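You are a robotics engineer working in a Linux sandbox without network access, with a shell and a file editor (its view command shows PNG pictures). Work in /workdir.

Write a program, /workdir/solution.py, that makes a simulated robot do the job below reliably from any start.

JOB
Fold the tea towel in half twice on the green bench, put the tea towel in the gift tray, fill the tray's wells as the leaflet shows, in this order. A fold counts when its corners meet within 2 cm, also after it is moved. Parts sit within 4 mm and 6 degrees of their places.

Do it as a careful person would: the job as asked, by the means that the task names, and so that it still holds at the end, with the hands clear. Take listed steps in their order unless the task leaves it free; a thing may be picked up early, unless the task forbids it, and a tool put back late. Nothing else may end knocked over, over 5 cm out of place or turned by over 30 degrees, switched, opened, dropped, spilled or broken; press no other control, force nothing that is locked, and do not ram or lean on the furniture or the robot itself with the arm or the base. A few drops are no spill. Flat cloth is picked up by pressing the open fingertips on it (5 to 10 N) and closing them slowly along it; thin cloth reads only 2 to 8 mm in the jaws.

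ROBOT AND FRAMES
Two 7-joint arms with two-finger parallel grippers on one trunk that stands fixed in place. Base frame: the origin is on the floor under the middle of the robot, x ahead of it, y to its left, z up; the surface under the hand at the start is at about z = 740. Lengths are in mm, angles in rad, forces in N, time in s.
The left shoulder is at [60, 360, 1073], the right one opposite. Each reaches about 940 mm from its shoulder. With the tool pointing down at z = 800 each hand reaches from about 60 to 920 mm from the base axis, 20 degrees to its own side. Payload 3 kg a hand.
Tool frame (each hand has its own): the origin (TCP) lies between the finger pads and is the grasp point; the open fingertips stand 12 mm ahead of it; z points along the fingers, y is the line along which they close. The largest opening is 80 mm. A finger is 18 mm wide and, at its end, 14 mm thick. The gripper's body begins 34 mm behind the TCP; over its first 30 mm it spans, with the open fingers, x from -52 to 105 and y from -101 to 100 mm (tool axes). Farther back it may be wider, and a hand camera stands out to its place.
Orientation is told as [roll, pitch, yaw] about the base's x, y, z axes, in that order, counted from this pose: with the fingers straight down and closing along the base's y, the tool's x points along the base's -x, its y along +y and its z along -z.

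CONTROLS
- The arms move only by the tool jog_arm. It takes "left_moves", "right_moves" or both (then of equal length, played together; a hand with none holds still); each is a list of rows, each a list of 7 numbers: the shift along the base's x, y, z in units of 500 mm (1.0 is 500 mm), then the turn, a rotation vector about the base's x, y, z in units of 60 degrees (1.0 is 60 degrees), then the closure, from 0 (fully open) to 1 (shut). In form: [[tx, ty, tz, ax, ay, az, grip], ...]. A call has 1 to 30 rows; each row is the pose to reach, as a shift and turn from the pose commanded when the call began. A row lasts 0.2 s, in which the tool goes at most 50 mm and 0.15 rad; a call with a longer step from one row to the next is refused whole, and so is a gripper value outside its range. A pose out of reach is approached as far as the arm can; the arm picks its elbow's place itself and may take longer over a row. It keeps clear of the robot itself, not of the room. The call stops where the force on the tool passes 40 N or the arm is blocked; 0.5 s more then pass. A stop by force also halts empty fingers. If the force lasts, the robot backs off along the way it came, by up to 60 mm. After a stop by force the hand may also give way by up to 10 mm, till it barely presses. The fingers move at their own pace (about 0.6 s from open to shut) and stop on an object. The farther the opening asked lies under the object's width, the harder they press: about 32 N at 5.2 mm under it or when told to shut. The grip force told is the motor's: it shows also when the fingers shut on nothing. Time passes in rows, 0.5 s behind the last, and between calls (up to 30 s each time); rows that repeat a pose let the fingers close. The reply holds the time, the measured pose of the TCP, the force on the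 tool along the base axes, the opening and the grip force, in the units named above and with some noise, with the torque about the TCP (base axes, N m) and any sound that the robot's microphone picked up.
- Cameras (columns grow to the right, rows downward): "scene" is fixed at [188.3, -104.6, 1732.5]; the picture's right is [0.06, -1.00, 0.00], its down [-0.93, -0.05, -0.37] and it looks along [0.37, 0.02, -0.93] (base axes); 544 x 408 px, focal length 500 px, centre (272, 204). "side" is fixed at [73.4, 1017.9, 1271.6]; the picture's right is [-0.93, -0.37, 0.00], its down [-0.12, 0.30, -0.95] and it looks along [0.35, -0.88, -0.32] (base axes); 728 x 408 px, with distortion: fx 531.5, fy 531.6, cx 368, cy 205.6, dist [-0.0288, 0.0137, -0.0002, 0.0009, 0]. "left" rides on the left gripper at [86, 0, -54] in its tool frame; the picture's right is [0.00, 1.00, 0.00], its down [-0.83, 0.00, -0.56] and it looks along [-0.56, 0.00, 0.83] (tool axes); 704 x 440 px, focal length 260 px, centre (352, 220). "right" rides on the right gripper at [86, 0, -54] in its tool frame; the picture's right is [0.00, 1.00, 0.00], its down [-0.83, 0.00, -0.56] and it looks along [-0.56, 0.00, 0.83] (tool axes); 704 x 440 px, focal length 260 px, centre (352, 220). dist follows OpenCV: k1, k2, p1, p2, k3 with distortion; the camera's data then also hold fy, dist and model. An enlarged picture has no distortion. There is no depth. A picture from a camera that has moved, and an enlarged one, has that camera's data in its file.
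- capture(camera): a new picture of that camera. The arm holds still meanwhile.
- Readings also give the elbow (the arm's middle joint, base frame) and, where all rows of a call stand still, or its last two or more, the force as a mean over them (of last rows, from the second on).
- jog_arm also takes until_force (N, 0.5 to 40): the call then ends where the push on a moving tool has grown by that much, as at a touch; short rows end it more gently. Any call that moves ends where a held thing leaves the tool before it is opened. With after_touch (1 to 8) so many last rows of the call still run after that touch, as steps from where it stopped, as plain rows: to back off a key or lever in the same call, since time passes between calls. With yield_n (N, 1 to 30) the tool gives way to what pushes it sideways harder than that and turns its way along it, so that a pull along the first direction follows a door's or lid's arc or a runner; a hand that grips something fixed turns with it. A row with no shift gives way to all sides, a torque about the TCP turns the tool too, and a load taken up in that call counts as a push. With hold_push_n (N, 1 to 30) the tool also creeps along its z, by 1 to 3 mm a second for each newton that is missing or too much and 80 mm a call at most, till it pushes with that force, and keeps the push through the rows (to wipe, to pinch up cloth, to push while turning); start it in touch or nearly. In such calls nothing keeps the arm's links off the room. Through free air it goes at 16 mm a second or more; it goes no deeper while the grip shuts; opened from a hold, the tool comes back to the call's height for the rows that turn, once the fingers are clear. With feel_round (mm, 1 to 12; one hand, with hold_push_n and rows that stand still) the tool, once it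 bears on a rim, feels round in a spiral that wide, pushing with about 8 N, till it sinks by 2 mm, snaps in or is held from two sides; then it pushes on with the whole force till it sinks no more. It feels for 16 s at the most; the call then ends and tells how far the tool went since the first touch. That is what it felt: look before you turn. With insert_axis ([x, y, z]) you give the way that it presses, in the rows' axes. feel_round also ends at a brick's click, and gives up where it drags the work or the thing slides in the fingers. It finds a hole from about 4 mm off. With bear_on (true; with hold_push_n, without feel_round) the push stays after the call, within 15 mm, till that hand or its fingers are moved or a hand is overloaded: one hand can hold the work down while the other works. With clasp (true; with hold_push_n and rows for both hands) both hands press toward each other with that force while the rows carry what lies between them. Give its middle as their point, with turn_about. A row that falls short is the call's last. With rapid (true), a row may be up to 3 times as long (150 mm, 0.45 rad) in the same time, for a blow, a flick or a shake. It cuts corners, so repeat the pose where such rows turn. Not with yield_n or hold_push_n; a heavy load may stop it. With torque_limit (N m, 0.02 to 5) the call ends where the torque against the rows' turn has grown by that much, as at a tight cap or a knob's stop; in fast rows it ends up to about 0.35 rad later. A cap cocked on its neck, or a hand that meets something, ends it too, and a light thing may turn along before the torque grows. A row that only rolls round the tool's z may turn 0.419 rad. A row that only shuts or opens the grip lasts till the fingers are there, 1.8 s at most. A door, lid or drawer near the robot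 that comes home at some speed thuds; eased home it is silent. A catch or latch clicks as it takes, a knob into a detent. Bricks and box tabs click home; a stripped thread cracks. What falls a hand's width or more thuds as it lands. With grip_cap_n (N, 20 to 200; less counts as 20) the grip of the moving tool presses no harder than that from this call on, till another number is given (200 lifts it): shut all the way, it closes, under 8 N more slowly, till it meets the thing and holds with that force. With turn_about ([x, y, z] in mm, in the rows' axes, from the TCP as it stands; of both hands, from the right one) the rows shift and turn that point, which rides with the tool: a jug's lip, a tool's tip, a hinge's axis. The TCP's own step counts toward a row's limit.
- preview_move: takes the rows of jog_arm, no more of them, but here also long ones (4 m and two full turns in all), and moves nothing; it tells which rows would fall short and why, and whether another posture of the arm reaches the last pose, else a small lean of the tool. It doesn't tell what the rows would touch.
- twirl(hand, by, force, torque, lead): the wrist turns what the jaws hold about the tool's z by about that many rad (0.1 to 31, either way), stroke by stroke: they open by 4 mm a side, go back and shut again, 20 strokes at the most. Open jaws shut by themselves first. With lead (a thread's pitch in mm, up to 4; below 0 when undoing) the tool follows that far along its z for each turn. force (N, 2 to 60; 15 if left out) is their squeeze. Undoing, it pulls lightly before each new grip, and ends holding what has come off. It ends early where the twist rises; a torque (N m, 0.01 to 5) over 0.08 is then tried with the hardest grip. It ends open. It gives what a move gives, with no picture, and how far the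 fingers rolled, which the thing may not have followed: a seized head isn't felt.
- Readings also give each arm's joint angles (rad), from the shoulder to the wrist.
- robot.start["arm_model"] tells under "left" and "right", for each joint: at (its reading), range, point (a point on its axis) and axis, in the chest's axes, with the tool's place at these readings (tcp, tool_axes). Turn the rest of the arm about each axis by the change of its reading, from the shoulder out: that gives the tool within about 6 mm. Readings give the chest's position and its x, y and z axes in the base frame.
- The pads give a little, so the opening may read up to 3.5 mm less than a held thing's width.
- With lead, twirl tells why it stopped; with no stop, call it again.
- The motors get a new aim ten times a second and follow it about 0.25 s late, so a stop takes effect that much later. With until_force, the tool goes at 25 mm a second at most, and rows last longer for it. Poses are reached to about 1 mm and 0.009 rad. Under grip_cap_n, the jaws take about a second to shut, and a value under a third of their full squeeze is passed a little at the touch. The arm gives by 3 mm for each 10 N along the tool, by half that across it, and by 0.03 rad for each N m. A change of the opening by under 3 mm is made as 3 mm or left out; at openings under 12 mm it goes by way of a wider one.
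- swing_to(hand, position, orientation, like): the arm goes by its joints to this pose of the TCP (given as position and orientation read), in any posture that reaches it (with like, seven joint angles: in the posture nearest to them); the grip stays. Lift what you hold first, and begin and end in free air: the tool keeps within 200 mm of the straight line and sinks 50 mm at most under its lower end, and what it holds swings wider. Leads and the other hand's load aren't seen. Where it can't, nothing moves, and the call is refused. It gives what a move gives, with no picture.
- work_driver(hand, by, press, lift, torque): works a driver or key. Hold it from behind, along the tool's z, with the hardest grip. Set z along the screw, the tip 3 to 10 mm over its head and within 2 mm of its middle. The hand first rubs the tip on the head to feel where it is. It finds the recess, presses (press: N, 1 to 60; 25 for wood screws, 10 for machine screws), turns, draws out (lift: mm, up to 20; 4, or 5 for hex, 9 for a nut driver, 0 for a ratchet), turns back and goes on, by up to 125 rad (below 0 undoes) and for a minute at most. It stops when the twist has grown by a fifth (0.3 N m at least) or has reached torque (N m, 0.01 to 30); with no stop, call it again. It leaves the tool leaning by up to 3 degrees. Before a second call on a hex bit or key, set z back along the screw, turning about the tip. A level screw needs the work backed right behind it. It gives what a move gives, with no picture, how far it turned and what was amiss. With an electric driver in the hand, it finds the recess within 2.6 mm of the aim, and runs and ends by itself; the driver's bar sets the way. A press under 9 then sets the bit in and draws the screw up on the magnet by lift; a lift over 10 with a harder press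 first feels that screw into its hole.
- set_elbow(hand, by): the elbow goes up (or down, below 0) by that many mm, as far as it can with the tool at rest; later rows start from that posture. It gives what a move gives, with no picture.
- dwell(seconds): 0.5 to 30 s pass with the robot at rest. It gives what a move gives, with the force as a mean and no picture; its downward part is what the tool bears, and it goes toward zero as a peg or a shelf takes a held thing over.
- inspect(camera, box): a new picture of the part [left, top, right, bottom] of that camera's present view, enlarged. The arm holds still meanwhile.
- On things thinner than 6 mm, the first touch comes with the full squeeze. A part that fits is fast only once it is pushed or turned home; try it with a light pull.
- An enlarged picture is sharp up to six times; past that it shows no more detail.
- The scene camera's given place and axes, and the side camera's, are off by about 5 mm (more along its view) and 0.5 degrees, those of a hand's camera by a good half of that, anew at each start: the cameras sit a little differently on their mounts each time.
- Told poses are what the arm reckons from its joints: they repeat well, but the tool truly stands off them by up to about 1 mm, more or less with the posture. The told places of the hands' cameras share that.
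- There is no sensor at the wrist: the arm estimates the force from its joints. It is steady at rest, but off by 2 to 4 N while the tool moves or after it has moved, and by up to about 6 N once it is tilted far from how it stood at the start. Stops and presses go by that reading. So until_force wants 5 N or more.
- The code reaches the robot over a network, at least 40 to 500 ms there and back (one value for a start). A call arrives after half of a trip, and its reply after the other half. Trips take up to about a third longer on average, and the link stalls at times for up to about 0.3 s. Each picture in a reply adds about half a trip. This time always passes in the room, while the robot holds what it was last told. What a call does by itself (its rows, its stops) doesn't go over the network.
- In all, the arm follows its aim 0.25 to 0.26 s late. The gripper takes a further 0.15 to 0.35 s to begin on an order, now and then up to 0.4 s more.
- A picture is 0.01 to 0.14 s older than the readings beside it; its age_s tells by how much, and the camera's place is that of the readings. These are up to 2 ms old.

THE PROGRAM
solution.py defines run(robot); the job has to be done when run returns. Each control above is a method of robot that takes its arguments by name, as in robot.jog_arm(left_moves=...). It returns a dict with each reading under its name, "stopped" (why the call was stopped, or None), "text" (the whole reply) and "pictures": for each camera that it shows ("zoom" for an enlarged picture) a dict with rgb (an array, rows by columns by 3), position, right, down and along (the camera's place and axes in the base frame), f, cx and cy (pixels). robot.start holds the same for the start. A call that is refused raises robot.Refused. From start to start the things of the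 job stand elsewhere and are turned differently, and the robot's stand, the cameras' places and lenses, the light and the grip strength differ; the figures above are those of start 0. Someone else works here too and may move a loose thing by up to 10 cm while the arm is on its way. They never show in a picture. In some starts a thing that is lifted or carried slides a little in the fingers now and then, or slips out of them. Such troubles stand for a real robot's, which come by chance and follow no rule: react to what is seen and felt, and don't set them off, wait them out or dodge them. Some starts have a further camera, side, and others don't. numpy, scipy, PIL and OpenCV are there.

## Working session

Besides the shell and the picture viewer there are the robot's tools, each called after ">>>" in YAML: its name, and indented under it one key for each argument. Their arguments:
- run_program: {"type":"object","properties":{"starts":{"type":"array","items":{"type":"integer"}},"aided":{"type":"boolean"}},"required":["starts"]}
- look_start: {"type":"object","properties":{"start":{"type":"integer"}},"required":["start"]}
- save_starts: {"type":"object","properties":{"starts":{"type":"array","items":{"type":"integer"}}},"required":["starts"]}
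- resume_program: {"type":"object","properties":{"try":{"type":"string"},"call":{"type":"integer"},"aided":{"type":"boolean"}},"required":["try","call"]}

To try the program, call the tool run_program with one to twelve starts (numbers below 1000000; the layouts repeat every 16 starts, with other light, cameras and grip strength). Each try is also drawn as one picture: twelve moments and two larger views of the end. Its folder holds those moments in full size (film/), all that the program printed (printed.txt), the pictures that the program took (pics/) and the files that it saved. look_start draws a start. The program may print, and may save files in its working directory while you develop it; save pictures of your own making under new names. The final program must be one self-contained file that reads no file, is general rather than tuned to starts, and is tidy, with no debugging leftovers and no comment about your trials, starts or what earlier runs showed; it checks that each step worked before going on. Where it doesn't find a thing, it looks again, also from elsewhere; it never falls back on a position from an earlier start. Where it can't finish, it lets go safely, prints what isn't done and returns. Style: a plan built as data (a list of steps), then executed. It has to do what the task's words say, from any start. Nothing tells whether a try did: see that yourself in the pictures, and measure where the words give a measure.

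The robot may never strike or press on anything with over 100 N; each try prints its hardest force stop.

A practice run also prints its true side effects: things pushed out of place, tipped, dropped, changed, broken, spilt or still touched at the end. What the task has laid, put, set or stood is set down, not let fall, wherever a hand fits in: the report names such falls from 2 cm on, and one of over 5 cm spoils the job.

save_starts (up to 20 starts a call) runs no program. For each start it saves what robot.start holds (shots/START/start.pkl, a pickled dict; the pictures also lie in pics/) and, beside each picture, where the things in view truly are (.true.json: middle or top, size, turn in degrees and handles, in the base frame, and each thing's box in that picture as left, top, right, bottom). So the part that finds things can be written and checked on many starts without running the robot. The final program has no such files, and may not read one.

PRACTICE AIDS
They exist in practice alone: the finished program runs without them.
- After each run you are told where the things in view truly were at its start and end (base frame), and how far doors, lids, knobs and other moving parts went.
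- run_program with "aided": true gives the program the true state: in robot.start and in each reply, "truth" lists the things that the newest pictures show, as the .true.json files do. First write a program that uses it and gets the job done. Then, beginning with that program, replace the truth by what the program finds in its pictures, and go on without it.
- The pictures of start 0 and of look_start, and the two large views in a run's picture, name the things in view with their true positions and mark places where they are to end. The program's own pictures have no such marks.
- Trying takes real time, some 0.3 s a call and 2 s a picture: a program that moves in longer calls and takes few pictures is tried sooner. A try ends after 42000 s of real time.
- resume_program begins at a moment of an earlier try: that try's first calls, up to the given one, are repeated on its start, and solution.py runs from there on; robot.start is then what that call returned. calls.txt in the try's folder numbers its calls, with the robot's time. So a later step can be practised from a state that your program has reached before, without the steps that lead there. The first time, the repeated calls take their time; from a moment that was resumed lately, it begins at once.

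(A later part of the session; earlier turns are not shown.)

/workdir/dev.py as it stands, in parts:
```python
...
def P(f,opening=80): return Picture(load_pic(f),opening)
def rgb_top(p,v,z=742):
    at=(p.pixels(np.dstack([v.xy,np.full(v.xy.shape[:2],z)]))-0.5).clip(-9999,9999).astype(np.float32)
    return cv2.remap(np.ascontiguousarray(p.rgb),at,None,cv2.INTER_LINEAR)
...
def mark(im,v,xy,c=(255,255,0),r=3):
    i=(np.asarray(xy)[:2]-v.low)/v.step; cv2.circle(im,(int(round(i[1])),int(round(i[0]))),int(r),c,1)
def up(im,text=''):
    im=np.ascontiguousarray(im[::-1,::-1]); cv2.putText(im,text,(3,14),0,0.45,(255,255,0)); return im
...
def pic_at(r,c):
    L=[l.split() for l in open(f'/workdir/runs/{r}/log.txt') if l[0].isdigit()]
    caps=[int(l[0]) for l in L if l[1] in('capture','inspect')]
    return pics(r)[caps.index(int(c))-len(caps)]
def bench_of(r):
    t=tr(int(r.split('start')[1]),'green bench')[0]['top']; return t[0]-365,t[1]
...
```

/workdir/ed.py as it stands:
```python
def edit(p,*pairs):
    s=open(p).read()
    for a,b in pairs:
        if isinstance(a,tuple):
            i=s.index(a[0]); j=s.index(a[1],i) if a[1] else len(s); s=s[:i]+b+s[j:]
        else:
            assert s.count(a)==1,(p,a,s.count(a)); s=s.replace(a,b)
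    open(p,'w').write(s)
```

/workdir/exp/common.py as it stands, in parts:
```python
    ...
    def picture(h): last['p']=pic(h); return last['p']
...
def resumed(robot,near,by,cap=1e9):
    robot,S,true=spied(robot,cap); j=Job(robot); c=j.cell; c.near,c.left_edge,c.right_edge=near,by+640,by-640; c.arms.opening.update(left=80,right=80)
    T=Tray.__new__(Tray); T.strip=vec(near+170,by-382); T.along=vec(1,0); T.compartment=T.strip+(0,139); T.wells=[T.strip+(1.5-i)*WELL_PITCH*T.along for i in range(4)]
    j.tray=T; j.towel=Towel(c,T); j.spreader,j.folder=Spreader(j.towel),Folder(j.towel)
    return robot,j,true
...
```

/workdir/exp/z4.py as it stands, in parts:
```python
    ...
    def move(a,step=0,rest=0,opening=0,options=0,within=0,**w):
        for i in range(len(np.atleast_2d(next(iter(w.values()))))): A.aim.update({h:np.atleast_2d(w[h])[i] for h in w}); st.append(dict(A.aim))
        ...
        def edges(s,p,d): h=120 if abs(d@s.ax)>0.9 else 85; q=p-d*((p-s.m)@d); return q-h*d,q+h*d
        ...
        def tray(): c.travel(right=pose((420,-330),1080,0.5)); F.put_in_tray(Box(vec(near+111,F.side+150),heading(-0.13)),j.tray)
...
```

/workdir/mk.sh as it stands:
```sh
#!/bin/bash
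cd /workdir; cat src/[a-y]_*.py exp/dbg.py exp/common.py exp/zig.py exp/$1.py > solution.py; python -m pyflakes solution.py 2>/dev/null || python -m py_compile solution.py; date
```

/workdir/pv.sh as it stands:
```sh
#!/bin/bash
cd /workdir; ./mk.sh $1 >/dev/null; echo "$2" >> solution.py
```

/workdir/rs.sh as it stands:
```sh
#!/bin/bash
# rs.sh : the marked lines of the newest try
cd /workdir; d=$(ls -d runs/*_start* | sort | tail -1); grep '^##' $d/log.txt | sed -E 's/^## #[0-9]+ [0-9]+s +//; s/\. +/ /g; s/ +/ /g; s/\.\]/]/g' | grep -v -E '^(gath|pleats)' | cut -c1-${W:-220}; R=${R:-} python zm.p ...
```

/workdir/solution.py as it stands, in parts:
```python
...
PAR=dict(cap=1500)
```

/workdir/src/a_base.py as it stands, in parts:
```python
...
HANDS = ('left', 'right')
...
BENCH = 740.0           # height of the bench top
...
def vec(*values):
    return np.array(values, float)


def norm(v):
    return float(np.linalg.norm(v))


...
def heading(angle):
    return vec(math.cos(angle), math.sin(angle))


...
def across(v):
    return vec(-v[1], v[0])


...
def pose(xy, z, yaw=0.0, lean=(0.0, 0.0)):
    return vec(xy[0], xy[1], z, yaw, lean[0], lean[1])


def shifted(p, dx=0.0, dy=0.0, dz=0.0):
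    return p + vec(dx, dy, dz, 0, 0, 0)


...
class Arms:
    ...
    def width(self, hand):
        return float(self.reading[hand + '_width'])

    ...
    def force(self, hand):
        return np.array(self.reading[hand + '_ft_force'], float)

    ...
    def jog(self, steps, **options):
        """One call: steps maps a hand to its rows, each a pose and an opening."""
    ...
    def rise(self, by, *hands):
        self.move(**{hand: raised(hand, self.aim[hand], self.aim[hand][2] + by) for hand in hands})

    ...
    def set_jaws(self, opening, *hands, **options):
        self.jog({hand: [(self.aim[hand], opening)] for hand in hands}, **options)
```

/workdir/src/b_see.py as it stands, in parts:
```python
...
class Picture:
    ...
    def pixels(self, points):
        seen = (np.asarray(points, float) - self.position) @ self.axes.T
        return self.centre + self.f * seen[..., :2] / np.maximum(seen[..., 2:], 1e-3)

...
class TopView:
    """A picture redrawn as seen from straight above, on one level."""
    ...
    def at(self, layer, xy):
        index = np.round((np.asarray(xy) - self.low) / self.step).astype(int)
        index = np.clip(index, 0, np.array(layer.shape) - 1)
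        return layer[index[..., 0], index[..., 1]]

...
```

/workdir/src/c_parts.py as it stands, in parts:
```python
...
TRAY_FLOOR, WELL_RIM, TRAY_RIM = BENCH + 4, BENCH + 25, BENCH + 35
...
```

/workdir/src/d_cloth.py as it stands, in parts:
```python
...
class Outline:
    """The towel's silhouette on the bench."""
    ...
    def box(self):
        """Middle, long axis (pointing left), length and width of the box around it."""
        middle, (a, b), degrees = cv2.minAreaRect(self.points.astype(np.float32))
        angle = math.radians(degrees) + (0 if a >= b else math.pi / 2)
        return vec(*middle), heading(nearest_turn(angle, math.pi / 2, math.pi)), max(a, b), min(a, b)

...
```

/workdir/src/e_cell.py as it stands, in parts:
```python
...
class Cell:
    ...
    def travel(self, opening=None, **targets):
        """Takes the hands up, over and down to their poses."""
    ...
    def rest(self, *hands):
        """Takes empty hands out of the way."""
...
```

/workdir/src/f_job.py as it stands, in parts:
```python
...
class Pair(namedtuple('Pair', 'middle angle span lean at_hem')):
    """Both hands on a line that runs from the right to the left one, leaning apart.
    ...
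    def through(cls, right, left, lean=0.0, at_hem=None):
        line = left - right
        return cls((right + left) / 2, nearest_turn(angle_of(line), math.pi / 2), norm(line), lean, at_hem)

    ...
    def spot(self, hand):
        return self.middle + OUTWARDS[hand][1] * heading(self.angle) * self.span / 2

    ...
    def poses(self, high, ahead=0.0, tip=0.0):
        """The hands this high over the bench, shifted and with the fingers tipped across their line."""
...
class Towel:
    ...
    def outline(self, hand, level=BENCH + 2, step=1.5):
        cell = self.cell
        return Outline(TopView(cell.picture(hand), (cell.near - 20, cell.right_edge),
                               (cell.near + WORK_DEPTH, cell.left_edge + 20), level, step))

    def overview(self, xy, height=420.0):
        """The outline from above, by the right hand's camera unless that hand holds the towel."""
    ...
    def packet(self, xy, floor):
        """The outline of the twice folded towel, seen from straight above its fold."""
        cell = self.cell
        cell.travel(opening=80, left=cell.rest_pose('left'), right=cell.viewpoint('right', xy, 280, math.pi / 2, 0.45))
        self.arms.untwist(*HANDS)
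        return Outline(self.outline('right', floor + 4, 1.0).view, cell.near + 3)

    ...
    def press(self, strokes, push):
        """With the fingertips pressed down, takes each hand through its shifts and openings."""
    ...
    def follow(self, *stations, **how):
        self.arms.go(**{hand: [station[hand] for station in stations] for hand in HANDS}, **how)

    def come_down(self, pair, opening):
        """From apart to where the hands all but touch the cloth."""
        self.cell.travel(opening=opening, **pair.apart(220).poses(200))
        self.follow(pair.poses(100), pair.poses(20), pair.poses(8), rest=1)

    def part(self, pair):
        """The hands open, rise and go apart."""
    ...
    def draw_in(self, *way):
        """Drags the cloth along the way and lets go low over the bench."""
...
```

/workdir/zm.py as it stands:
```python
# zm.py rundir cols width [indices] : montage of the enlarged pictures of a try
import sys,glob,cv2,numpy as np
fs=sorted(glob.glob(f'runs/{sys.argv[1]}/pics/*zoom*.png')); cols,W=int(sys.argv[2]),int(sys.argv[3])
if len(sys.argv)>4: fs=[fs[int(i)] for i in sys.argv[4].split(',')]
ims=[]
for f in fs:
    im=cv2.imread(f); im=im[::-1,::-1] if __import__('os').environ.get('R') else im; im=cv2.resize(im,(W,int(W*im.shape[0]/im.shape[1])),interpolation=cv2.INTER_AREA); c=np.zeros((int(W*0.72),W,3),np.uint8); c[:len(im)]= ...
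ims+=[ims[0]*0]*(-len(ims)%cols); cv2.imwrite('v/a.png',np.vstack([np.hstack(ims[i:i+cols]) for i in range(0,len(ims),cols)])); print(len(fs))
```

```bash
cd /workdir; for d in runs/135_*; do echo "== $d"; grep -E '^## .*(first |second |tray |rake|Could|FLAT|Not done|CRASH|done)' $d/log.txt | grep -v -E ' a[0-9]+ k.* N.*z.*\] $' | sed -E 's/^## //; s/Could not [a-z ]+: /X /; s/ a10[0-9] k[0-9.]+//' | cut -c1-150; done
```

```text
== runs/135_start100
#229 580s lay_afresh 457x330 N1 F-3 R-4 L-7 z[2,0,4,0] FLAT
#242 616s first 333x200  GAPS 5 9 [1,-4,8] [-1,-3,4] 
#264 687s second 225x168 w159,164 l222,204 GAP 18 [[3,-1,1],[-6,-3,2],[9,6,5],[-5,-2,7]] 
#291 753s  rake [5.0, 5.0] 231
#292 754s X the left hand stayed 257 mm short: None.
#483 1238s smooth 467x332 N2 F-7 R-6 L2 z[0,17,0,8] FLAT
#496 1274s first 328x199  GAPS 10 24 [6,11,20] [1,2,10] 
#518 1344s second 231x159 w158,155 l229,210 GAP 31 [[6,2,1],[9,13,2],[-7,-6,8],[-9,-9,15]] 
#545 1414s  rake [7.0, 5.0] 232
#546 1417s X the left hand stayed 236 mm short: None.
== runs/135_start85
#64 151s X the copper cup is not between the fingers.
#234 615s smooth 464x332 N-7 F-5 R-8 L-5 z[0,0,0,0] FLAT
#247 656s first 330x198  GAPS 4 4 [-1,3,2] [-1,0,4] 
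#269 726s second 383x225 w190,153 l355,212 GAPS 46 118 [43,17,2] [0,0,0] 
#269 726s X after the second fold the towel measures 383 by 225 mm.
#367 1043s lay_afresh 461x336 N-6 F2 R-5 L-4 z[0,0,1,6] FLAT
#380 1088s first 331x199  GAPS 7 11 [-2,5,4] [-4,4,10] 
#402 1161s second 232x173 w168,157 l229,227 GAP 27 [[1,3,1],[-8,-13,1],[2,1,3],[4,9,10]] 
#425 1219s X the hems are not between the fingers.
== runs/135_start86
== runs/135_start87
#340 911s lay_afresh 459x332 N-2 F-5 R-6 L-4 z[0,9,0,4] FLAT
#353 951s first 328x198  GAPS 3 19 [-5,3,18] [0,2,2] 
#375 1022s second 259x174 w170,173 l241,231 GAP 40 [[18,12,1],[17,-8,1],[-18,-1,8],[-18,-3,9]] 
#397 1079s X the hems are not between the fingers.
== runs/135_start89
== runs/135_start91
#201 460s lay_afresh 459x333 N-4 F-0 R-4 L-3 z[0,3,3,5] FLAT
#214 497s first 330x196  GAPS 4 12 [-1,-1,4] [-3,-2,11] 
#236 563s second 233x166 w164,161 l232,219 GAP 16 [[0,-7,1],[-1,-3,2],[2,7,3],[-1,3,13]] 
#263 624s  rake [4.2, 12.5] 430
#271 640s tray 240x180 w177,165 l239,234 GAP 21 [[2,-4,5],[0,-4,7],[2,14,7],[-5,-4,16]] [ 4. -2.]
#385 873s The job is done.
== runs/135_start92
#295 710s smooth 460x328 N-2 F-6 R-4 L-6 z[9,0,0,0] FLAT
#308 746s first 332x200  GAPS 4 10 [-4,-4,8] [0,-3,2] 
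#313 762s X the hems are not between the fingers.
== runs/135_start94
#110 211s X the copper cup is not between the fingers.
#252 558s lay_afresh 459x334 N-7 F6 R2 L-6 z[0,0,13,0] FLAT
#265 591s first 330x196  GAPS 3 21 [0,-2,2] [-12,6,16] 
#287 657s second 241x167 w163,157 l235,213 GAP 15 [[-3,2,1],[4,-4,1],[6,-1,2],[-6,3,9]] 
#314 717s  rake [6.7, 3.8] 380
#323 736s tray 245x182 w179,159 l241,231 GAP 32 [[0,16,5],[3,-4,5],[4,0,6],[-7,-12,20]] [-10.   7.]
#435 960s The job is done.
== runs/135_start95
#330 823s lay_afresh 462x334 N-3 F-5 R-6 L-4 z[2,0,2,0] FLAT
#343 857s first 331x200  GAPS 6 12 [-1,5,4] [-3,1,12] 
#365 926s second 235x165 w164,157 l233,219 GAP 17 [[-4,-10,1],[4,5,2],[0,2,3],[0,2,5]] 
#392 992s  rake [2.9, 10.1] 329
#401 1013s tray 242x163 w159,161 l239,236 GAP 6 [[1,-3,6],[2,3,7],[-1,1,8],[-2,0,10]] [7. 0.]
#452 1122s Could not stand the tea tin in well 2: the right hand stayed 194 mm short: out of reach.
#520 1274s The job is done.
== runs/135_start96
#216 476s smooth 464x333 N-9 F-4 R-7 L-7 z[0,1,0,5] FLAT
#229 509s first 331x198  GAPS 5 7 [-1,2,4] [-3,3,6] 
#251 577s second 266x251 w176,182 l186,235 GAP 143 [[30,10,1],[78,26,1],[-49,-19,1],[-58,-17,2]] 
#251 577s X after the second fold the towel measures 266 by 251 mm.
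#604 1495s lay_afresh 462x335 N-3 F-2 R-6 L-6 z[6,0,2,3] FLAT
#617 1529s first 334x198  GAPS 10 15 [-7,-8,11] [-3,-8,6] 
#639 1595s second 235x168 w158,167 l233,210 GAP 9 [[6,0,2],[-2,-5,2],[-2,4,4],[-2,0,8]] 
#667 1656s  rake [3.9, 10.6] 329
#676 1677s tray 245x178 w174,154 l244,241 GAP 23 [[3,1,5],[4,-3,7],[1,12,9],[-8,-9,14]] [ -4. -15.]
#791 1901s The job is done.
== runs/135_start97
#177 409s lay_afresh 459x332 N-6 F-1 R-8 L-6 z[0,0,0,0] FLAT
#190 443s first 330x198  GAPS 5 7 [0,4,3] [0,2,7] 
#212 513s second 244x177 w175,162 l242,221 GAP 32 [[2,-16,1],[12,14,1],[-7,3,1],[-8,0,4]] 
#239 575s  rake [3.7, 3.5] 331
#248 595s tray 251x182 w180,166 l248,239 GAP 41 [[6,2,5],[13,18,5],[-11,-16,6],[-7,-4,8]] [3. 2.]
#301 714s Could not stand the tea tin in well 2: the right hand stayed 189 mm short: out of reach.
#320 754s Could not stand the tea tin in well 2: something is no longer where it was seen.
#338 791s Could not stand the tea tin in well 2: something is no longer where it was seen.
#356 827s Could not stand the tea tin in well 2: something is no longer where it was seen.
#374 865s Could not stand the tea tin in well 2: something is no longer where it was seen.
#392 900s Could not stand the tea tin in well 2: something is no longer where it was seen.
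#394 904s Not done: stand the tea tin in well 2; stand the copper cup in well 3; stand the copper cup in well 4; take the hands clear
== runs/135_start98
#244 559s lay_afresh 459x332 N-3 F-6 R-6 L-6 z[0,0,0,5] FLAT
#257 593s first 331x199  GAPS 6 9 [0,-6,2] [-1,-5,8] 
#279 664s second 262x256 w231,90 l176,231 GAP 190 [[92,33,1],[78,10,1],[-85,-36,1],[-84,-8,5]] 
#279 664s X after the second fold the towel measures 262 by 256 mm.
#349 833s lay_afresh 461x331 N1 F-5 R-5 L1 z[2,11,0,3] FLAT
#362 869s first 328x196  GAPS 9 20 [3,8,18] [-1,2,9] 
#384 930s second 234x165 w163,162 l233,214 GAP 18 [[-1,-9,1],[7,7,1],[-3,-1,6],[-2,2,8]] 
#410 988s  rake [4.3, 4.3] 430
#418 1003s tray 242x170 w168,156 l239,234 GAP 18 [[5,4,5],[2,5,8],[-2,-1,12],[-6,-7,14]] [  2. -14.]
#515 1206s Could not stand the copper cup in well 4: the copper cup does not go into its well.
#565 1304s The job is done.
```

```bash
cd /workdir && cat > pk.py <<'EOF'
from dev import *
run,tag=sys.argv[1],sys.argv[2]; cols=int(sys.argv[3]) if len(sys.argv)>3 else 5; ims=[]; H=float(os.environ.get('H',150)); W=float(os.environ.get('WD',H)); S=float(os.environ.get('S',1))
for r in sorted(os.listdir('runs')):
    if not r.startswith(run+'_'): continue
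    L=open(f'runs/{r}/log.txt').read().split('\n'); cor=None; cap=None
    for l in L:
        if l.startswith('      ['): cor=np.array(re.findall(r'-?\d+',l)[:12],float).reshape(4,3)
        if re.match(r'\d+ capture .*outline',l): cap=l.split()[0]
        if re.match(r'## #\d+ \d+s '+tag+r' .*GAP',l):
            p=P(pic_at(r,cap)); near,by=bench_of(r); m=Outline(TopView(p,(near-20,by-640),(near+428,by+660),744,2)).box()[0]
            v=TopView(p,m-(H,W),m+(H,W)+2,step=S); im=np.clip(rgb_top(p,v,746)*1.15,0,255).astype(np.uint8)[:int(2*H/S),:int(2*W/S)].copy()
            for c in cor: mark(im,v,c,(255,0,0),2)
            ims.append(up(im,r[9:]+' #'+cap+' '+re.search(r'GAPS? \d+',l).group(0)))
while len(ims)%cols: ims.append(ims[-1]*0)
cv2.imwrite('v/a.png',np.vstack([np.hstack(ims[i:i+cols]) for i in range(0,len(ims),cols)])[...,::-1])
EOF
python pk.py 135 second 5; for d in runs/135_*; do awk -v d=${d#runs/135_start} '/fold_again>scoop /{match($0,/\| r .*/); s=substr($0,RSTART); match(s,/w[0-9.]+/); sc=substr(s,RSTART,RLENGTH)} /gath/{g=$NF} /pleats/{p=$5$6} /fold_again>(over_the_edge|draw_in)>follow/{n=split($0,a," w"); w=w" "a[2]+0"/"a[3]+0} /second .*GAP/{match($0,/GAPS? [0-9]+/); print d,$2,sc,g,p,w,substr($0,RSTART,RLENGTH); w=""}' $d/log.txt; done
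```

```text
100 #264 w12.9 [80] [5.6,12.9]  4.2/4.2 4.2/3.9 4.2/3.6 4.2/3.9 40/40 GAP 18
100 #518 w3.9 [80] [7.3,3.6]  7/2.8 7/2.8 6.7/2.8 6.7/2.8 39.8/39.8 GAP 31
85 #269 w5.5 [80] [10.5,5.1]  9.8/2 9.8/2 10.1/2 10.1/2 40.2/39.8 GAPS 46
85 #402 w4.3 [80] [6.2,4.3]  6.2/2.3 6.2/2.3 3.9/2.3 4.3/2.3 40.2/39.4 GAP 27
87 #375 w3.9 [80] [11.1,3.0]  2.9/2.5 2.9/2.5 2.9/2.4 2.9/2.5 39.9/40.5 GAP 40
91 #236 w3.0 [80] [6.5,3.0]  4.2/2.7 4.2/2.7 4.2/2.7 4.2/2.7 40.3/39.9 GAP 16
94 #287 w2.7 [80] [6.5,2.7]  4.1/2.7 4.1/2.7 4/2.7 4.1/2.7 40.1/39.8 GAP 15
95 #365 w3.9 [80] [4.4,3.4]  4.2/2.9 4.2/2.9 4.2/2.9 4.3/3.1 40.3/40 GAP 17
96 #251 w4.4 [80] [3.5,4.4]  3.5/1.6 3.5/1.6 3.2/1.6 3.2/1.6 40.2/39.8 GAP 143
96 #639 w2.8 [80] [5.5,2.8]  5.5/2.5 5.5/2.5 5.3/2.5 3.9/2.5 39.8/39.6 GAP 9
97 #212 w2.6 [80] [5.8,2.6]  4/2.8 4/2.8 4/2.6 4.1/2.6 40.1/39.6 GAP 32
98 #279 w4.9 [80] [3.5,4.9]  3.2/1.7 3.2/1.7 3.2/1.7 3.2/1.7 40.3/39.7 GAP 190
98 #384 w3.2 [80] [3.5,3.2]  3.5/2.6 3.5/2.6 3.5/2.6 3.5/2.6 39.7/39.7 GAP 18
```

View /workdir/v/a.png

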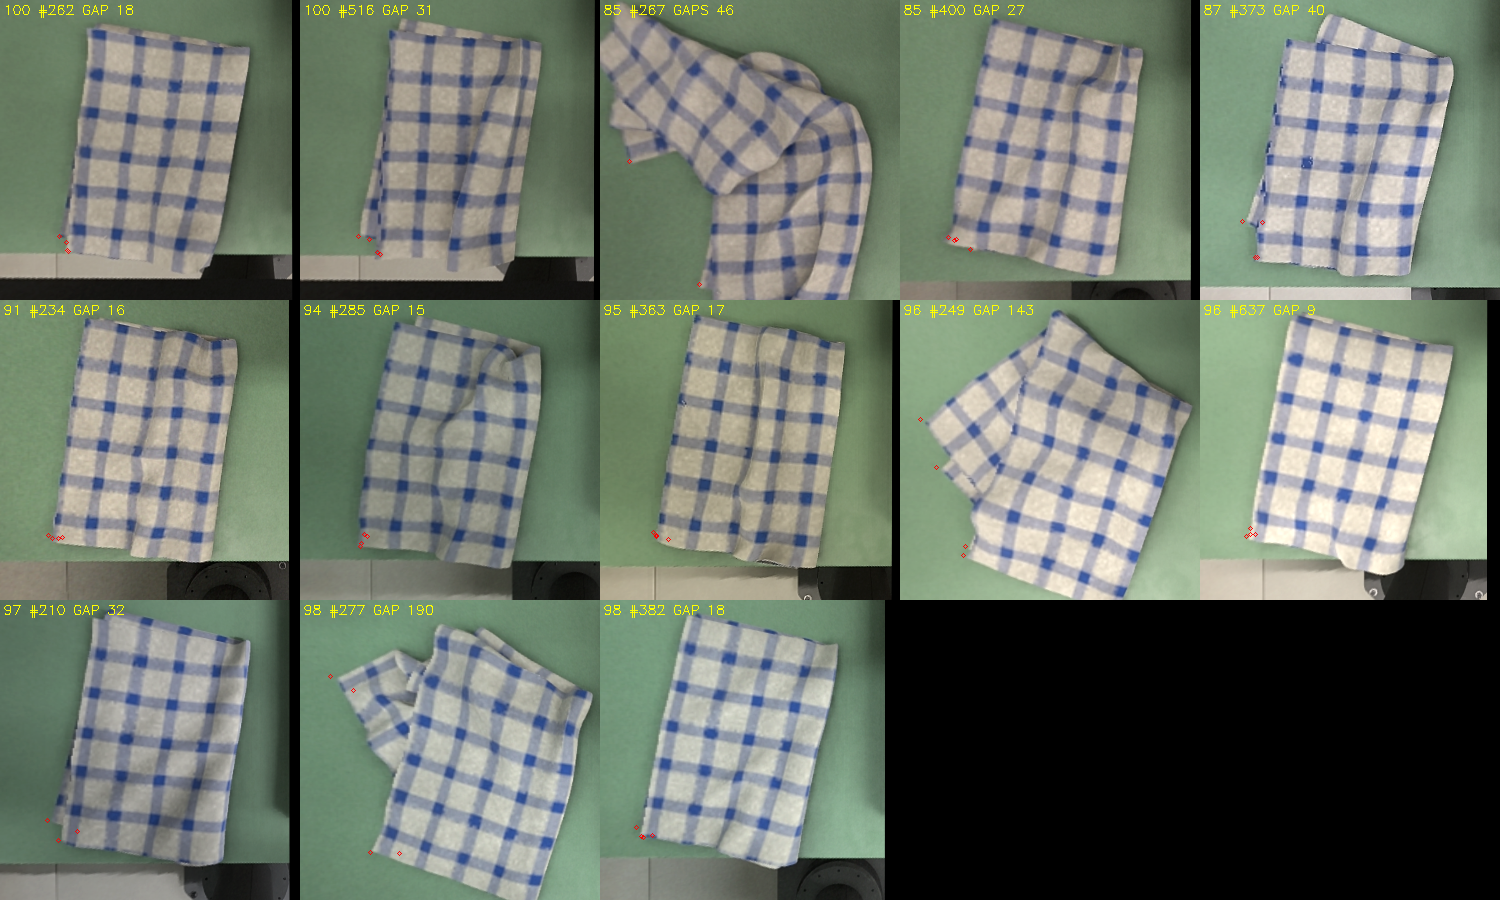

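```bash
cd /workdir && cat > exp/z8.py <<'EOF'
def run(robot):
    robot,j,true=resumed(robot,380,0); T=j.towel; c=j.cell; A=c.arms; E=380; F=j.folder
    try:
        if A.width('left')<20:
            A.opening.update(left=0,right=0); pair=Pair.through(A.aim['right'][:2],A.aim['left'][:2])
            T.draw_in(pair.at(E+PAR['x'],55,math.pi/2+PAR['skew'])); c.rest('left'); print(robot.cor)
        for y,lean,way in PAR['tests']:
            closing=vec(math.cos(lean),math.sin(lean))
            def row(out,high,opening):
                x,z=vec(E-out,BENCH+high)+opening/2*closing+12*across(closing)
                return pose((x,y),z,math.pi/2,(lean,0)),opening
            c.travel(opening=80,right=row(*way[0])[0]); robot.inspect(camera='right',box=[192,150,512,350]); out=[]
            for s,e in itertools.pairwise(way):
                A.jog({'right':[row(*p) for p in np.linspace(s,e,8)[1:]]+[row(*e)]}); robot.inspect(camera='right',box=[192,150,512,350]); out.append(A.force('right')[[0,2]].round())
            w=A.width('right'); A.move(step=8,rest=2,right=shifted(A.aim['right'],dz=25)); print(y,out,w,A.width('right'))
            A.move(step=8,right=shifted(A.aim['right'],dz=-20)); A.set_jaws(80,'right'); A.rise(50,'right')
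    except Exception: print('CRASH',traceback.format_exc()[-340:])
EOF
./pv.sh z8 "W=[(38,-24.7,80),(7,-24.7,80),(7,6,80),(2,9,24),(-2,8,0)];PAR=dict(x=184,skew=0.06,tests=[(-40,.36,W),(70,.36,W),(198,.36,W)])"; grep "fold_again>scoop" runs/135_start9[68]/log.txt | sed -E 's/.*log.txt:([0-9]+).*\| r/\1/' | cut -c1-50 | head -16
```

```text
230 [324 59 739] F[-1 0 3] w80.0 J1.0,0.6,-0.1,-1.
231 [353 58 739] F[-5 -1 1] w80.0 J1.0,0.6,-0.1,-1
232 [355 58 770] F[-1 0 -1] w80.0 J0.9,0.5,-0.0,-1
233 [334 59 763] F[-0 -0 1] w24.6 J1.0,0.5,-0.0,-1
234 [327 59 758] F[2 0 2] w4.4 J1.0,0.5,-0.0,-1.2,
618 [324 58 739] F[0 -2 7] w80.0 J1.2,0.6,-0.2,-1.
619 [353 59 739] F[-6 1 5] w80.0 J1.1,0.6,-0.2,-1.
620 [355 58 768] F[1 -1 1] w80.0 J1.1,0.5,-0.1,-1.
621 [334 58 762] F[1 -1 0] w23.9 J1.1,0.5,-0.2,-1.
622 [327 59 759] F[0 -1 6] w2.8 J1.1,0.5,-0.2,-1.2
258 [424 119 739] F[-0 -0 1] w80.0 J1.0,0.7,-0.1,-
259 [453 120 739] F[-3 -2 4] w80.0 J0.9,0.7,-0.1,-
260 [455 119 768] F[0 -0 -1] w80.0 J0.9,0.7,-0.0,-
261 [434 119 761] F[1 -0 0] w23.8 J0.9,0.7,-0.1,-0
262 [427 120 758] F[1 -0 4] w4.9 J1.0,0.7,-0.1,-0.
363 [424 121 738] F[0 -2 3] w80.0 J0.9,0.7,0.0,-1.
```

>>> resume_program:
  try: "081_start56"
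  call: 244
  aided: true

```text
start 56: the program ran to its end; ended at 657 s after 48 calls; force stops 0; side effects: none; picture: runs/136_start56/film.png
truly, at the start (base frame, mm): tea towel middle [589.0, 253.0, 759.0], its own corners [[551.0, 177.0, 741.0], [627.0, 156.0, 741.0], [574.0, 331.0, 741.0], [508.0, 360.0, 741.0]], 26% lying open; green bench top [745.0, 0.0, 740.0], turned 90.0 degrees; gift tray top [550.0, -243.0, 744.0], turned 90.0 degrees; copper cup middle [661.0, -60.0, 770.0], turned 137.0 degrees; copper cup middle [758.0, -225.0, 770.0], turned -139.0 degrees; tea tin middle [805.0, -10.0, 775.0], turned 116.0 degrees; pocket flask middle [778.0, -418.0, 820.0], turned 134.0 degrees; gift tray middle [550.0, -280.0, 757.0], turned -90.0 degrees; gift leaflet middle [988.0, -21.0, 873.0], turned -88.0 degrees
truly, at the end (base frame, mm): tea towel middle [443.0, 46.0, 739.0], its own corners [[370.0, 204.0, 743.0], [344.0, -110.0, 722.0], [360.0, -116.0, 710.0], [373.0, 197.0, 697.0]], 45% lying open; green bench top [745.0, 0.0, 740.0], turned 90.0 degrees; gift tray top [550.0, -243.0, 744.0], turned 90.0 degrees; copper cup middle [560.0, -566.0, 770.0], turned 139.0 degrees; copper cup middle [758.0, -225.0, 770.0], turned -139.0 degrees; tea tin middle [650.0, -567.0, 775.0], turned 118.0 degrees; pocket flask middle [440.0, -567.0, 820.0], turned 133.0 degrees
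```

```bash
cd /workdir && ./rs.sh 5 300
```

```text
[[ 346 201 729] [ 363 -115 757] [ 361 -122 741] [ 359 202 719]]
-40 [([-4., 2]), ([ 2., -0]), ([2., 1]), ([4., 0])] 2.7 2.7
70 [([-3., 2]), ([-0., 1]), ([3., 0]), ([2., 0])] 12.2 12.2
198 [([-8., 3]), ([2., 0]), ([2., 1]), ([1., 4])] 2.7 2.3
01:54:08
```

View /workdir/v/a.png

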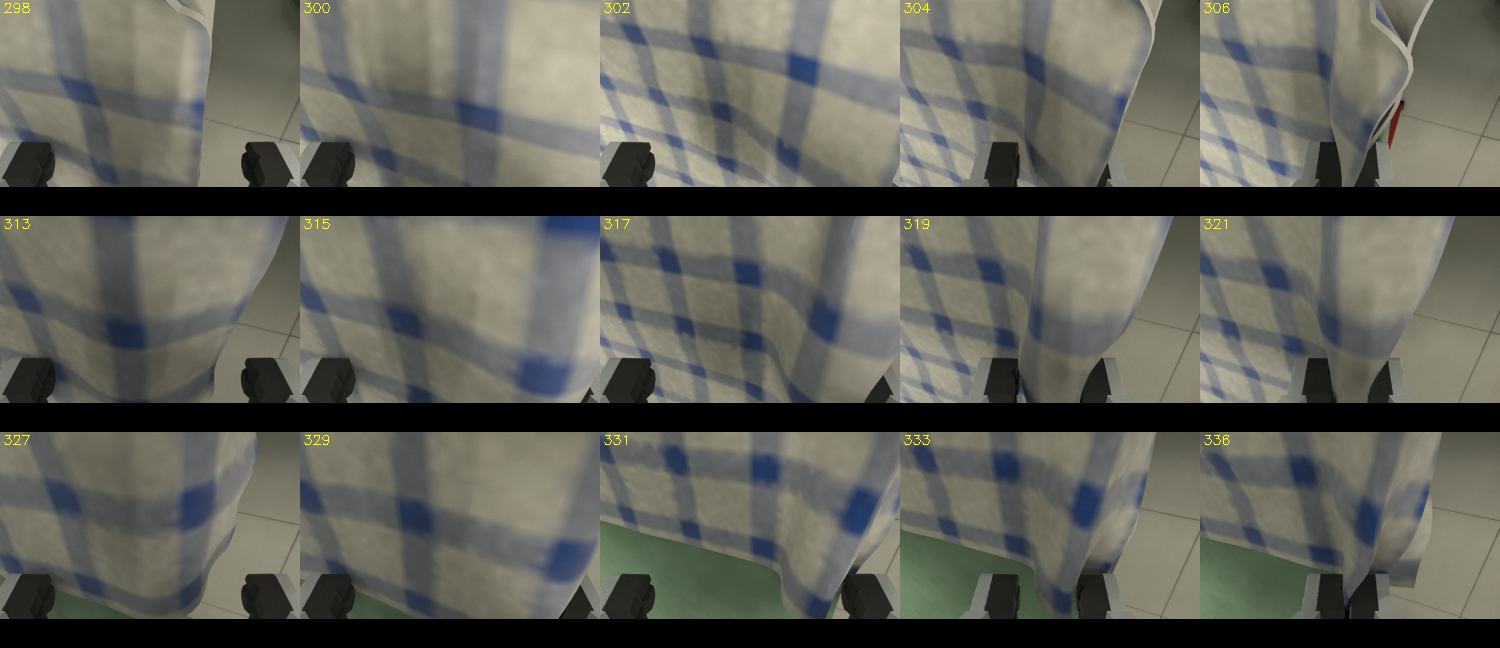

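```bash
cd /workdir && cat > exp/z9.py <<'EOF'
def edge_line(outline, axis, depth, insets, near_hand):
    """the right edge; axis along x"""
    middle = outline.box()[0]
    spots = [outline.edges(middle + 75 * out, across(axis))[0] + depth * across(axis) for out in (-axis, axis)]
    a,b=(outline.edges(spot+15*across(axis), out)[1] - 15*across(axis) - inset * out for spot, out, inset in zip(spots, (-axis, axis), insets))
    return Pair.through(a,b,0.2) if near_hand=='right' else Pair.through(b,a,0.2)
def rake2(T,pair,O,f,push=9):
    T.come_down(pair,O); n=round((O-6)/4)
    T.press({h:[(f*(O-6)/2*k,O-(O-6)*k) for k in np.linspace(0,1,n+1)[1:]]+[(f*(O-6)/2,0)]*2 for h in HANDS},push)
    return pair.at(*pair.middle+f*(O-6)/2,pair.angle)
def run(robot):
    robot,j,true=resumed(robot,380,0); T=j.towel; c=j.cell; A=c.arms; E=380; F=j.folder; tray=j.tray; robot.order=None
    def st(tag,o=None,cam=None):
        q=robot.cor[robot.order]; d=(q-q[0])[:,:2]
        print(tag,'y',d[1:,1],'x',d[1:,0],'z',q[:,2]-740,true(gap)[:7],q[0,:2],o and (np.round(o.box()[2:]),np.round(o.box()[0])),[A.width(h) for h in HANDS],robot.T['tea towel'][0]['top_z']-740)
        if o: u,v=c.picture('right').pixels([*o.middle,745]); robot.inspect(camera='right',box=[int(u-170),max(0,int(v-106)),int(u+170),min(439,int(v+106))])
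        if cam: robot.inspect(camera=cam,box=[192,140,512,340])
    try:
        if A.width('left')<20:
            A.opening.update(left=0,right=0); pair=Pair.through(A.aim['right'][:2],A.aim['left'][:2]); T.draw_in(pair.at(E+265,55))
        o=T.overview(vec(E+200,55)); q=robot.cor; i=np.argsort(q[:,1]+q[:,2]*2.5); robot.order=[i[2],i[3],i[1],i[0]]; st('first')
        f=o.box()[1]; ax=-across(f); d=PAR['d']; O=d+8
        pair=edge_line(o,ax,O/2-8,PAR['ins'],'right')
        far=[o.edges(pair.spot(h),f,20)[1]-PAR['lip']*f for h in ('right','left')]
        pair=rake2(T,pair,O,f); st('raked',cam='right')
        T.follow(pair.poses(22,-5),step=8,rest=2); st('tried')
        end=Pair.through(*far,0.2); L=norm(end.middle-pair.middle)
        T.follow(pair.poses(70,-45),pair.poses(105,-L/2,0.1),step=30); st('apex',cam='right')
        T.follow(end.poses(70,55,0.25),end.poses(25,10,0.25),end.poses(PAR['h'],0,0.2),step=20,rest=1); st('down',cam='right')
        A.set_jaws(40,*HANDS); st('open',cam='right')
        T.follow(end.poses(PAR['h2'],-20,0.1),end.poses(PAR['h2'],-25-d,0.1),end.poses(60,-40-d),step=10); st('swept',cam='right'); T.part(end)
        o=T.packet(end.middle-(0,60),BENCH); st('fold',o)
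        if PAR.get('tray'):
            O=PAR['tray']+8; pair=edge_line(o,ax,O/2-8,(25,22),'left'); pair=rake2(T,pair,O,f); st('raked')
            T.follow(pair.poses(25),step=8,rest=2)
            end=pair.at(*tray.compartment-(0,52),math.pi)
            T.follow(pair.poses(65,-15),end.poses(75,170,0.2),end.poses(70,90,0.2),end.poses(50,45,0.2),end.poses(22,0,0.1),step=20,within=20); st('held')
            A.set_jaws(40,*HANDS); T.follow(end.poses(30,-10,0.1),end.poses(110,-10),step=30,within=40); T.part(end)
            st('tray',T.packet(tray.compartment,TRAY_FLOOR))
    except Exception: print('CRASH',traceback.format_exc()[-340:])
EOF
./pv.sh z9 "PAR=dict(d=30,ins=(30,22),lip=22,h=12,h2=8,tray=40)"
```

```text
(no output)
```

>>> resume_program:
  try: "081_start56"
  call: 244
  aided: true

```text
start 56: the program ran to its end; ended at 673 s after 40 calls; force stops 0; side effects: none; picture: runs/137_start56/film.png
truly, at the start (base frame, mm): tea towel middle [589.0, 253.0, 759.0], its own corners [[551.0, 177.0, 741.0], [627.0, 156.0, 741.0], [574.0, 331.0, 741.0], [508.0, 360.0, 741.0]], 26% lying open; green bench top [745.0, 0.0, 740.0], turned 90.0 degrees; gift tray top [550.0, -243.0, 744.0], turned 90.0 degrees; copper cup middle [661.0, -60.0, 770.0], turned 137.0 degrees; copper cup middle [758.0, -225.0, 770.0], turned -139.0 degrees; tea tin middle [805.0, -10.0, 775.0], turned 116.0 degrees; pocket flask middle [778.0, -418.0, 820.0], turned 134.0 degrees; gift tray middle [550.0, -280.0, 757.0], turned -90.0 degrees; gift leaflet middle [988.0, -21.0, 873.0], turned -88.0 degrees
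truly, at the end (base frame, mm): tea towel middle [534.0, -241.0, 753.0], its own corners [[449.0, -151.0, 783.0], [441.0, -183.0, 779.0], [418.0, -208.0, 765.0], [452.0, -150.0, 797.0]], 28% lying open; green bench top [745.0, 0.0, 740.0], turned 90.0 degrees; gift tray top [551.0, -251.0, 744.0], turned 90.0 degrees; copper cup middle [758.0, -225.0, 770.0], turned -139.0 degrees; pocket flask middle [440.0, -567.0, 820.0], turned 133.0 degrees; gift tray middle [551.0, -288.0, 757.0], turned -90.0 degrees
```

```bash
cd /workdir && ./rs.sh 4 370
```

```text
first y [ -1 -318 -325] x [1 4 1] z [ 1 3 17 1] GAPS 2 [431 216] None [80.2, 80.2] 17.0
raked y [ -7 -297 -297] x [-5 25 14] z [ 1 2 33 6] GAPS 9 [434 211] None [0.0, 2.3] 33.0
tried y [ -7 -293 -293] x [-5 23 13] z [ 1 2 50 23] GAPS 9 [434 212] None [0.0, 1.9] 50.0
apex y [ -6 -168 -170] x [-6 19 9] z [ 1 2 133 106] GAPS 9 [438 225] None [0.0, 1.9] 133.0
down y [ -5 -64 -70] x [-6 10 -1] z [ 1 2 40 14] GAP 76 [448 263] None [0.0, 2.3] 45.0
open y [ -4 -49 -88] x [-7 9 12] z [ 1 2 26 31] GAP 94 [449 265] None [39.9, 39.9] 42.0
swept y [ -3 -50 -69] x [ -7 8 -10] z [ 1 2 19 28] GAP 75 [453 307] None [39.9, 40.3] 42.0
fold y [ -3 -50 -69] x [ -7 8 -10] z [ 1 2 19 28] GAP 75 [453 307] (([240., 235]), ([506., 160])) [80.2, 80.2] 42.0
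raked y [ -4 -46 -67] x [ -7 0 -42] z [ 1 2 14 23] GAP 82 [452 310] None [8.4, 2.7] 40.0
held y [ -3 -35 -61] x [ -3 -13 -36] z [58 44 39 25] GAP 78 [ 453 -148] None [1.9, 2.7] 58.0
tray y [ -1 -33 -58] x [ -3 -11 -34] z [57 43 39 25] GAP 74 [ 452 -150] (([255., 237]), ([ 534., -226])) [80.2, 79.4] 57.0
01:59:52
```

View /workdir/v/a.png

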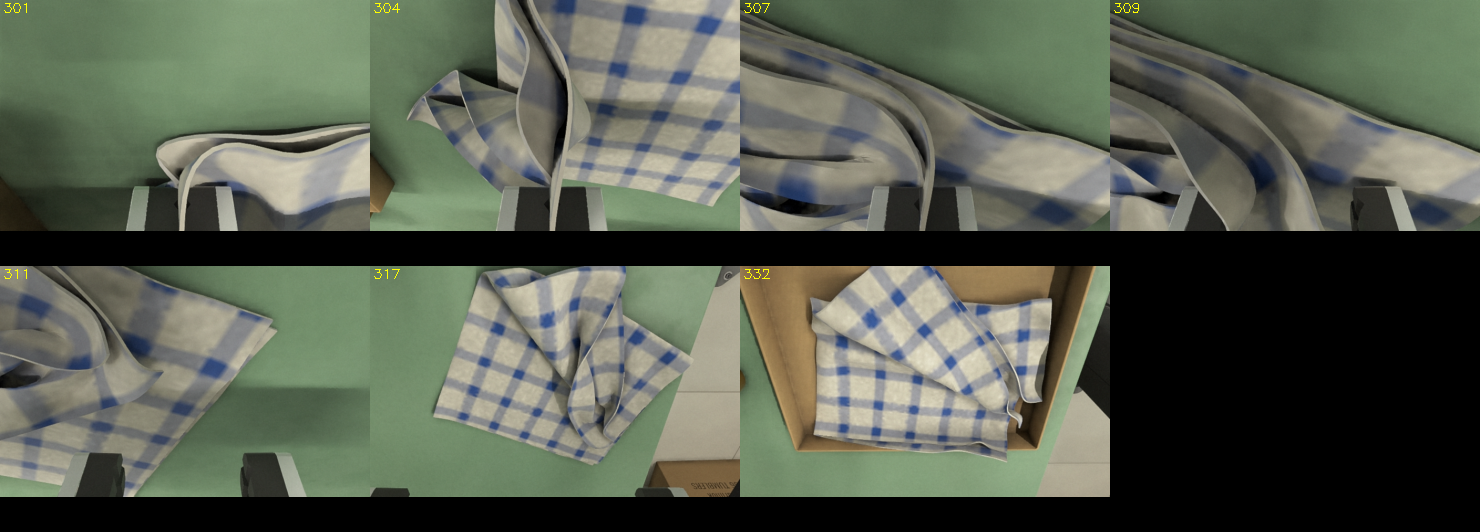

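```bash
cd /workdir && grep -E "rake2|press" runs/137_start56/log.txt | cut -c1-200 | head -5; cat > cv2_.py <<'EOF'
from dev import *
r,c=sys.argv[1:3]; lo=eval(sys.argv[3]); hi=eval(sys.argv[4]); p=P(pic_at(r,c)); v=TopView(p,lo,hi,step=float(sys.argv[5])); im=rgb_top(p,v).copy()
for q in eval(sys.argv[6]): mark(im,v,q,(255,0,0),3)
cv2.imwrite('v/a.png',up(im)[...,::-1])
EOF
grep -n "capture" runs/137_start56/log.txt | head -2
```

```text
7 jog_arm rake2>come_down>travel t=604  | l [618 -16 953] F[1 1 1] w38.4 J-0.2,0.7,0.9,-0.7,-1.3 | r [482 -189 953] F[2 3 2] w37.6 J0.5,-0.1,-0.1,-0.0,-0.5
8 jog_arm rake2>come_down>follow t=607  | l [638 -102 761] F[0 -0 3] w38.4 J0.2,1.3,0.9,-0.8,-2.2 | r [463 -102 762] F[0 2 0] w37.6 J0.7,0.5,-0.2,-0.5,1.0
9 jog_arm rake2>press>touch_down t=609  | l [638 -103 755] F[-1 0 6] w38.4 J0.2,1.3,0.9,-0.8,-2.2 | r [463 -102 756] F[2 -0 7] w37.2 J0.7,0.5,-0.2,-0.5,1.0
10 jog_arm rake2>press t=612  | l [638 -89 755] F[-1 -2 8] w0.0 J0.1,1.3,0.9,-0.8,-2.2 | r [464 -86 756] F[3 0 8] w2.3 J0.8,0.5,-0.2,-0.4,1.0
27 jog_arm rake2>come_down>travel t=639  | l [428 186 953] F[-1 0 4] w47.9 J-0.1,-0.3,0.6,0.2,-0.6 | r [565 13 952] F[1 1 1] w47.9 J0.3,0.4,0.4,-0.2,-1.5
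9:6 capture overview>outline
41:24 capture packet>outline
```

```bash
cd /workdir && python - <<'EOF'
from ed import edit
edit('exp/z9.py',("    T.come_down(pair,O); n=round((O-6)/4)\n","    T.come_down(pair,O); n=round((O-6)/4); T.follow(pair.poses(8,0,PAR.get('tip',0)*(f@-across(heading(pair.angle)))))\n"),
("st('raked',cam='right')","st('raked',cam='right'); robot.inspect(camera='left',box=[192,140,512,340])"),
("st('tried')\n","st('tried'); assert min(map(A.width,HANDS))>1\n"))
EOF
./pv.sh z9 "PAR=dict(d=42,ins=(26,24),lip=30,h=12,h2=8,tray=44,tip=0.04)"
```

```text
(no output)
```

>>> resume_program:
  try: "137_start56"
  call: 249
  aided: true

```text
start 56: the program ran to its end; ended at 682 s after 38 calls; force stops 0; side effects: none; picture: runs/138_start56/film.png
truly, at the start (base frame, mm): tea towel middle [589.0, 253.0, 759.0], its own corners [[551.0, 177.0, 741.0], [627.0, 156.0, 741.0], [574.0, 331.0, 741.0], [508.0, 360.0, 741.0]], 26% lying open; green bench top [745.0, 0.0, 740.0], turned 90.0 degrees; gift tray top [550.0, -243.0, 744.0], turned 90.0 degrees; copper cup middle [661.0, -60.0, 770.0], turned 137.0 degrees; copper cup middle [758.0, -225.0, 770.0], turned -139.0 degrees; tea tin middle [805.0, -10.0, 775.0], turned 116.0 degrees; pocket flask middle [778.0, -418.0, 820.0], turned 134.0 degrees; gift tray middle [550.0, -280.0, 757.0], turned -90.0 degrees; gift leaflet middle [988.0, -21.0, 873.0], turned -88.0 degrees
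truly, at the end (base frame, mm): tea towel middle [550.0, -236.0, 748.0], its own corners [[447.0, -152.0, 752.0], [456.0, -152.0, 762.0], [442.0, -172.0, 756.0], [447.0, -152.0, 751.0]], 26% lying open; green bench top [745.0, 0.0, 740.0], turned 90.0 degrees; gift tray top [551.0, -252.0, 744.0], turned 91.0 degrees; copper cup middle [758.0, -225.0, 770.0], turned -139.0 degrees; pocket flask middle [440.0, -567.0, 820.0], turned 133.0 degrees; gift tray middle [552.0, -289.0, 757.0], turned -89.0 degrees
```

```bash
cd /workdir && ./rs.sh 4 370
```

```text
first y [ -1 -318 -325] x [1 4 1] z [ 1 3 17 1] GAPS 2 [431 216] None [80.2, 80.2] 17.0
raked y [ -1 -294 -290] x [ 0 15 5] z [ 1 3 20 1] GAPS 2 [433 212] None [6.5, 6.5] 21.0
tried y [ -1 -289 -288] x [ 0 13 8] z [ 1 3 39 12] GAPS 2 [433 212] None [2.7, 6.1] 39.0
apex y [ -1 -167 -164] x [ 0 12 8] z [ 1 3 120 96] GAPS 2 [433 212] None [2.7, 6.1] 121.0
down y [ -2 -37 -41] x [-1 11 7] z [ 1 5 29 8] GAP 48 [435 214] None [2.3, 6.1] 29.0
open y [ -1 -10 -51] x [-1 10 8] z [ 1 4 39 25] GAP 57 [434 214] None [40.3, 40.3] 39.0
swept y [-2 11 -1] x [0 5 4] z [ 1 3 3 24] GAP 24 [430 243] None [40.3, 40.3] 26.0
fold y [-2 11 -1] x [0 5 4] z [ 1 3 3 24] GAP 24 [430 243] (([244., 174]), ([547., 190])) [80.2, 80.2] 26.0
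raked y [-1 14 -2] x [0 6 8] z [ 1 2 4 26] GAP 27 [416 240] None [11.4, 8.7] 28.0
held y [ 0 0 -21] x [ 0 9 -5] z [11 13 22 17] GAP 26 [ 447 -152] None [10.6, 4.6] 44.0
tray y [ 0 0 -20] x [ 0 9 -5] z [11 12 22 16] GAP 25 [ 447 -152] (([239., 181]), ([ 554., -230])) [79.4, 80.2] 32.0
02:05:58
```

View /workdir/v/a.png

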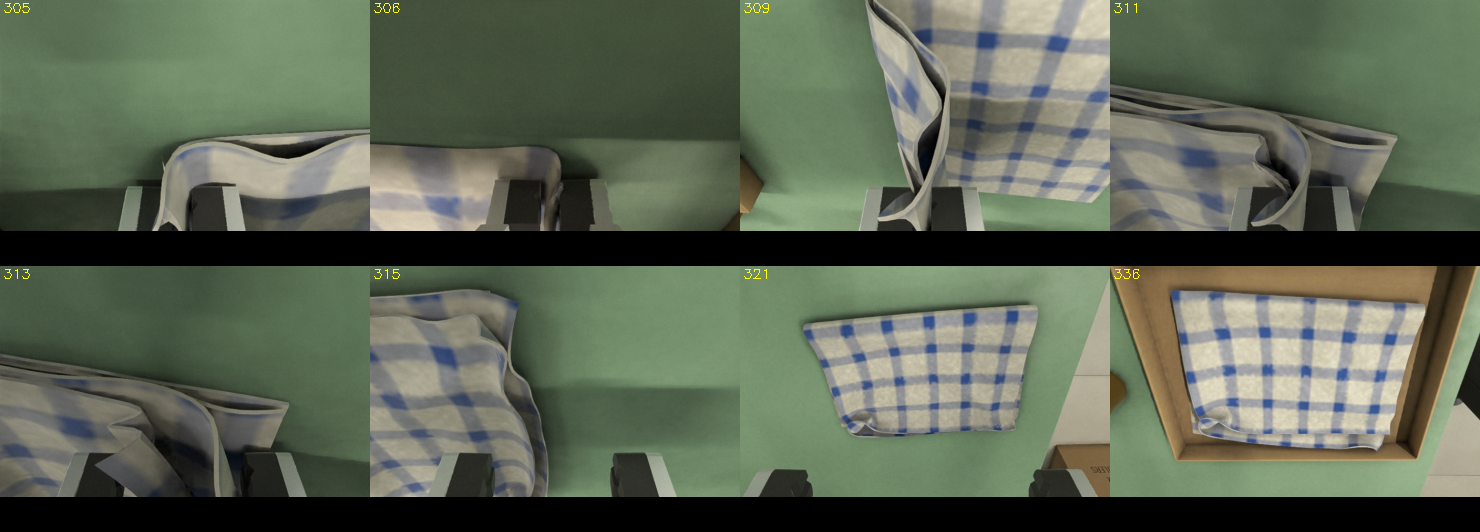

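```bash
cd /workdir && grep -E "^## .*fold " runs/138_start56/log.txt | cut -c1-20; python - <<'EOF'
from ed import edit
s=open('exp/z9.py').read()
a=s.index("        o=T.overview(vec(E+200,55))"); b=s.index("        if PAR.get('tray')")
body=''.join('    '+l+'\n' for l in s[a:b].splitlines())
s=s[:a]+"        if PAR.get('order'):\n            robot.order=PAR['order']; o=T.packet(vec(547,170),BENCH); ax=o.box()[1]*np.sign(o.box()[1][0]); f=across(ax)\n        else:\n"+body+s[b:]
s=s.replace("pair=rake2(T,pair,O,f); st('raked')\n            T.follow(pair.poses(25),step=8,rest=2)","pair=rake2(T,pair,O,f); st('raked',cam='left')\n            T.follow(pair.poses(25),step=8,rest=2); st('tried',cam='left')")
s=s.replace("(0,52)","(0,60)").replace("A.set_jaws(40,*HANDS); T.follow(end.poses(30,-10,0.1),end.poses(110,-10)","A.set_jaws(30,*HANDS); T.follow(end.poses(35,-3,0.1),end.poses(110,-10)").replace("st('held')","st('held',cam='left')")
open('exp/z9.py','w').write(s)
EOF
./pv.sh z9 "PAR=dict(order=[3,0,1,2],tray=27,tip=0.04)"; grep -B3 -E "^## .*swept" runs/138_start56/log.txt | grep open
```

```text
## #22 647s fold y [
      [430 241 743] [435 254 743] [434 242 764] [430 243 741] open 0.25 top 766.0
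```

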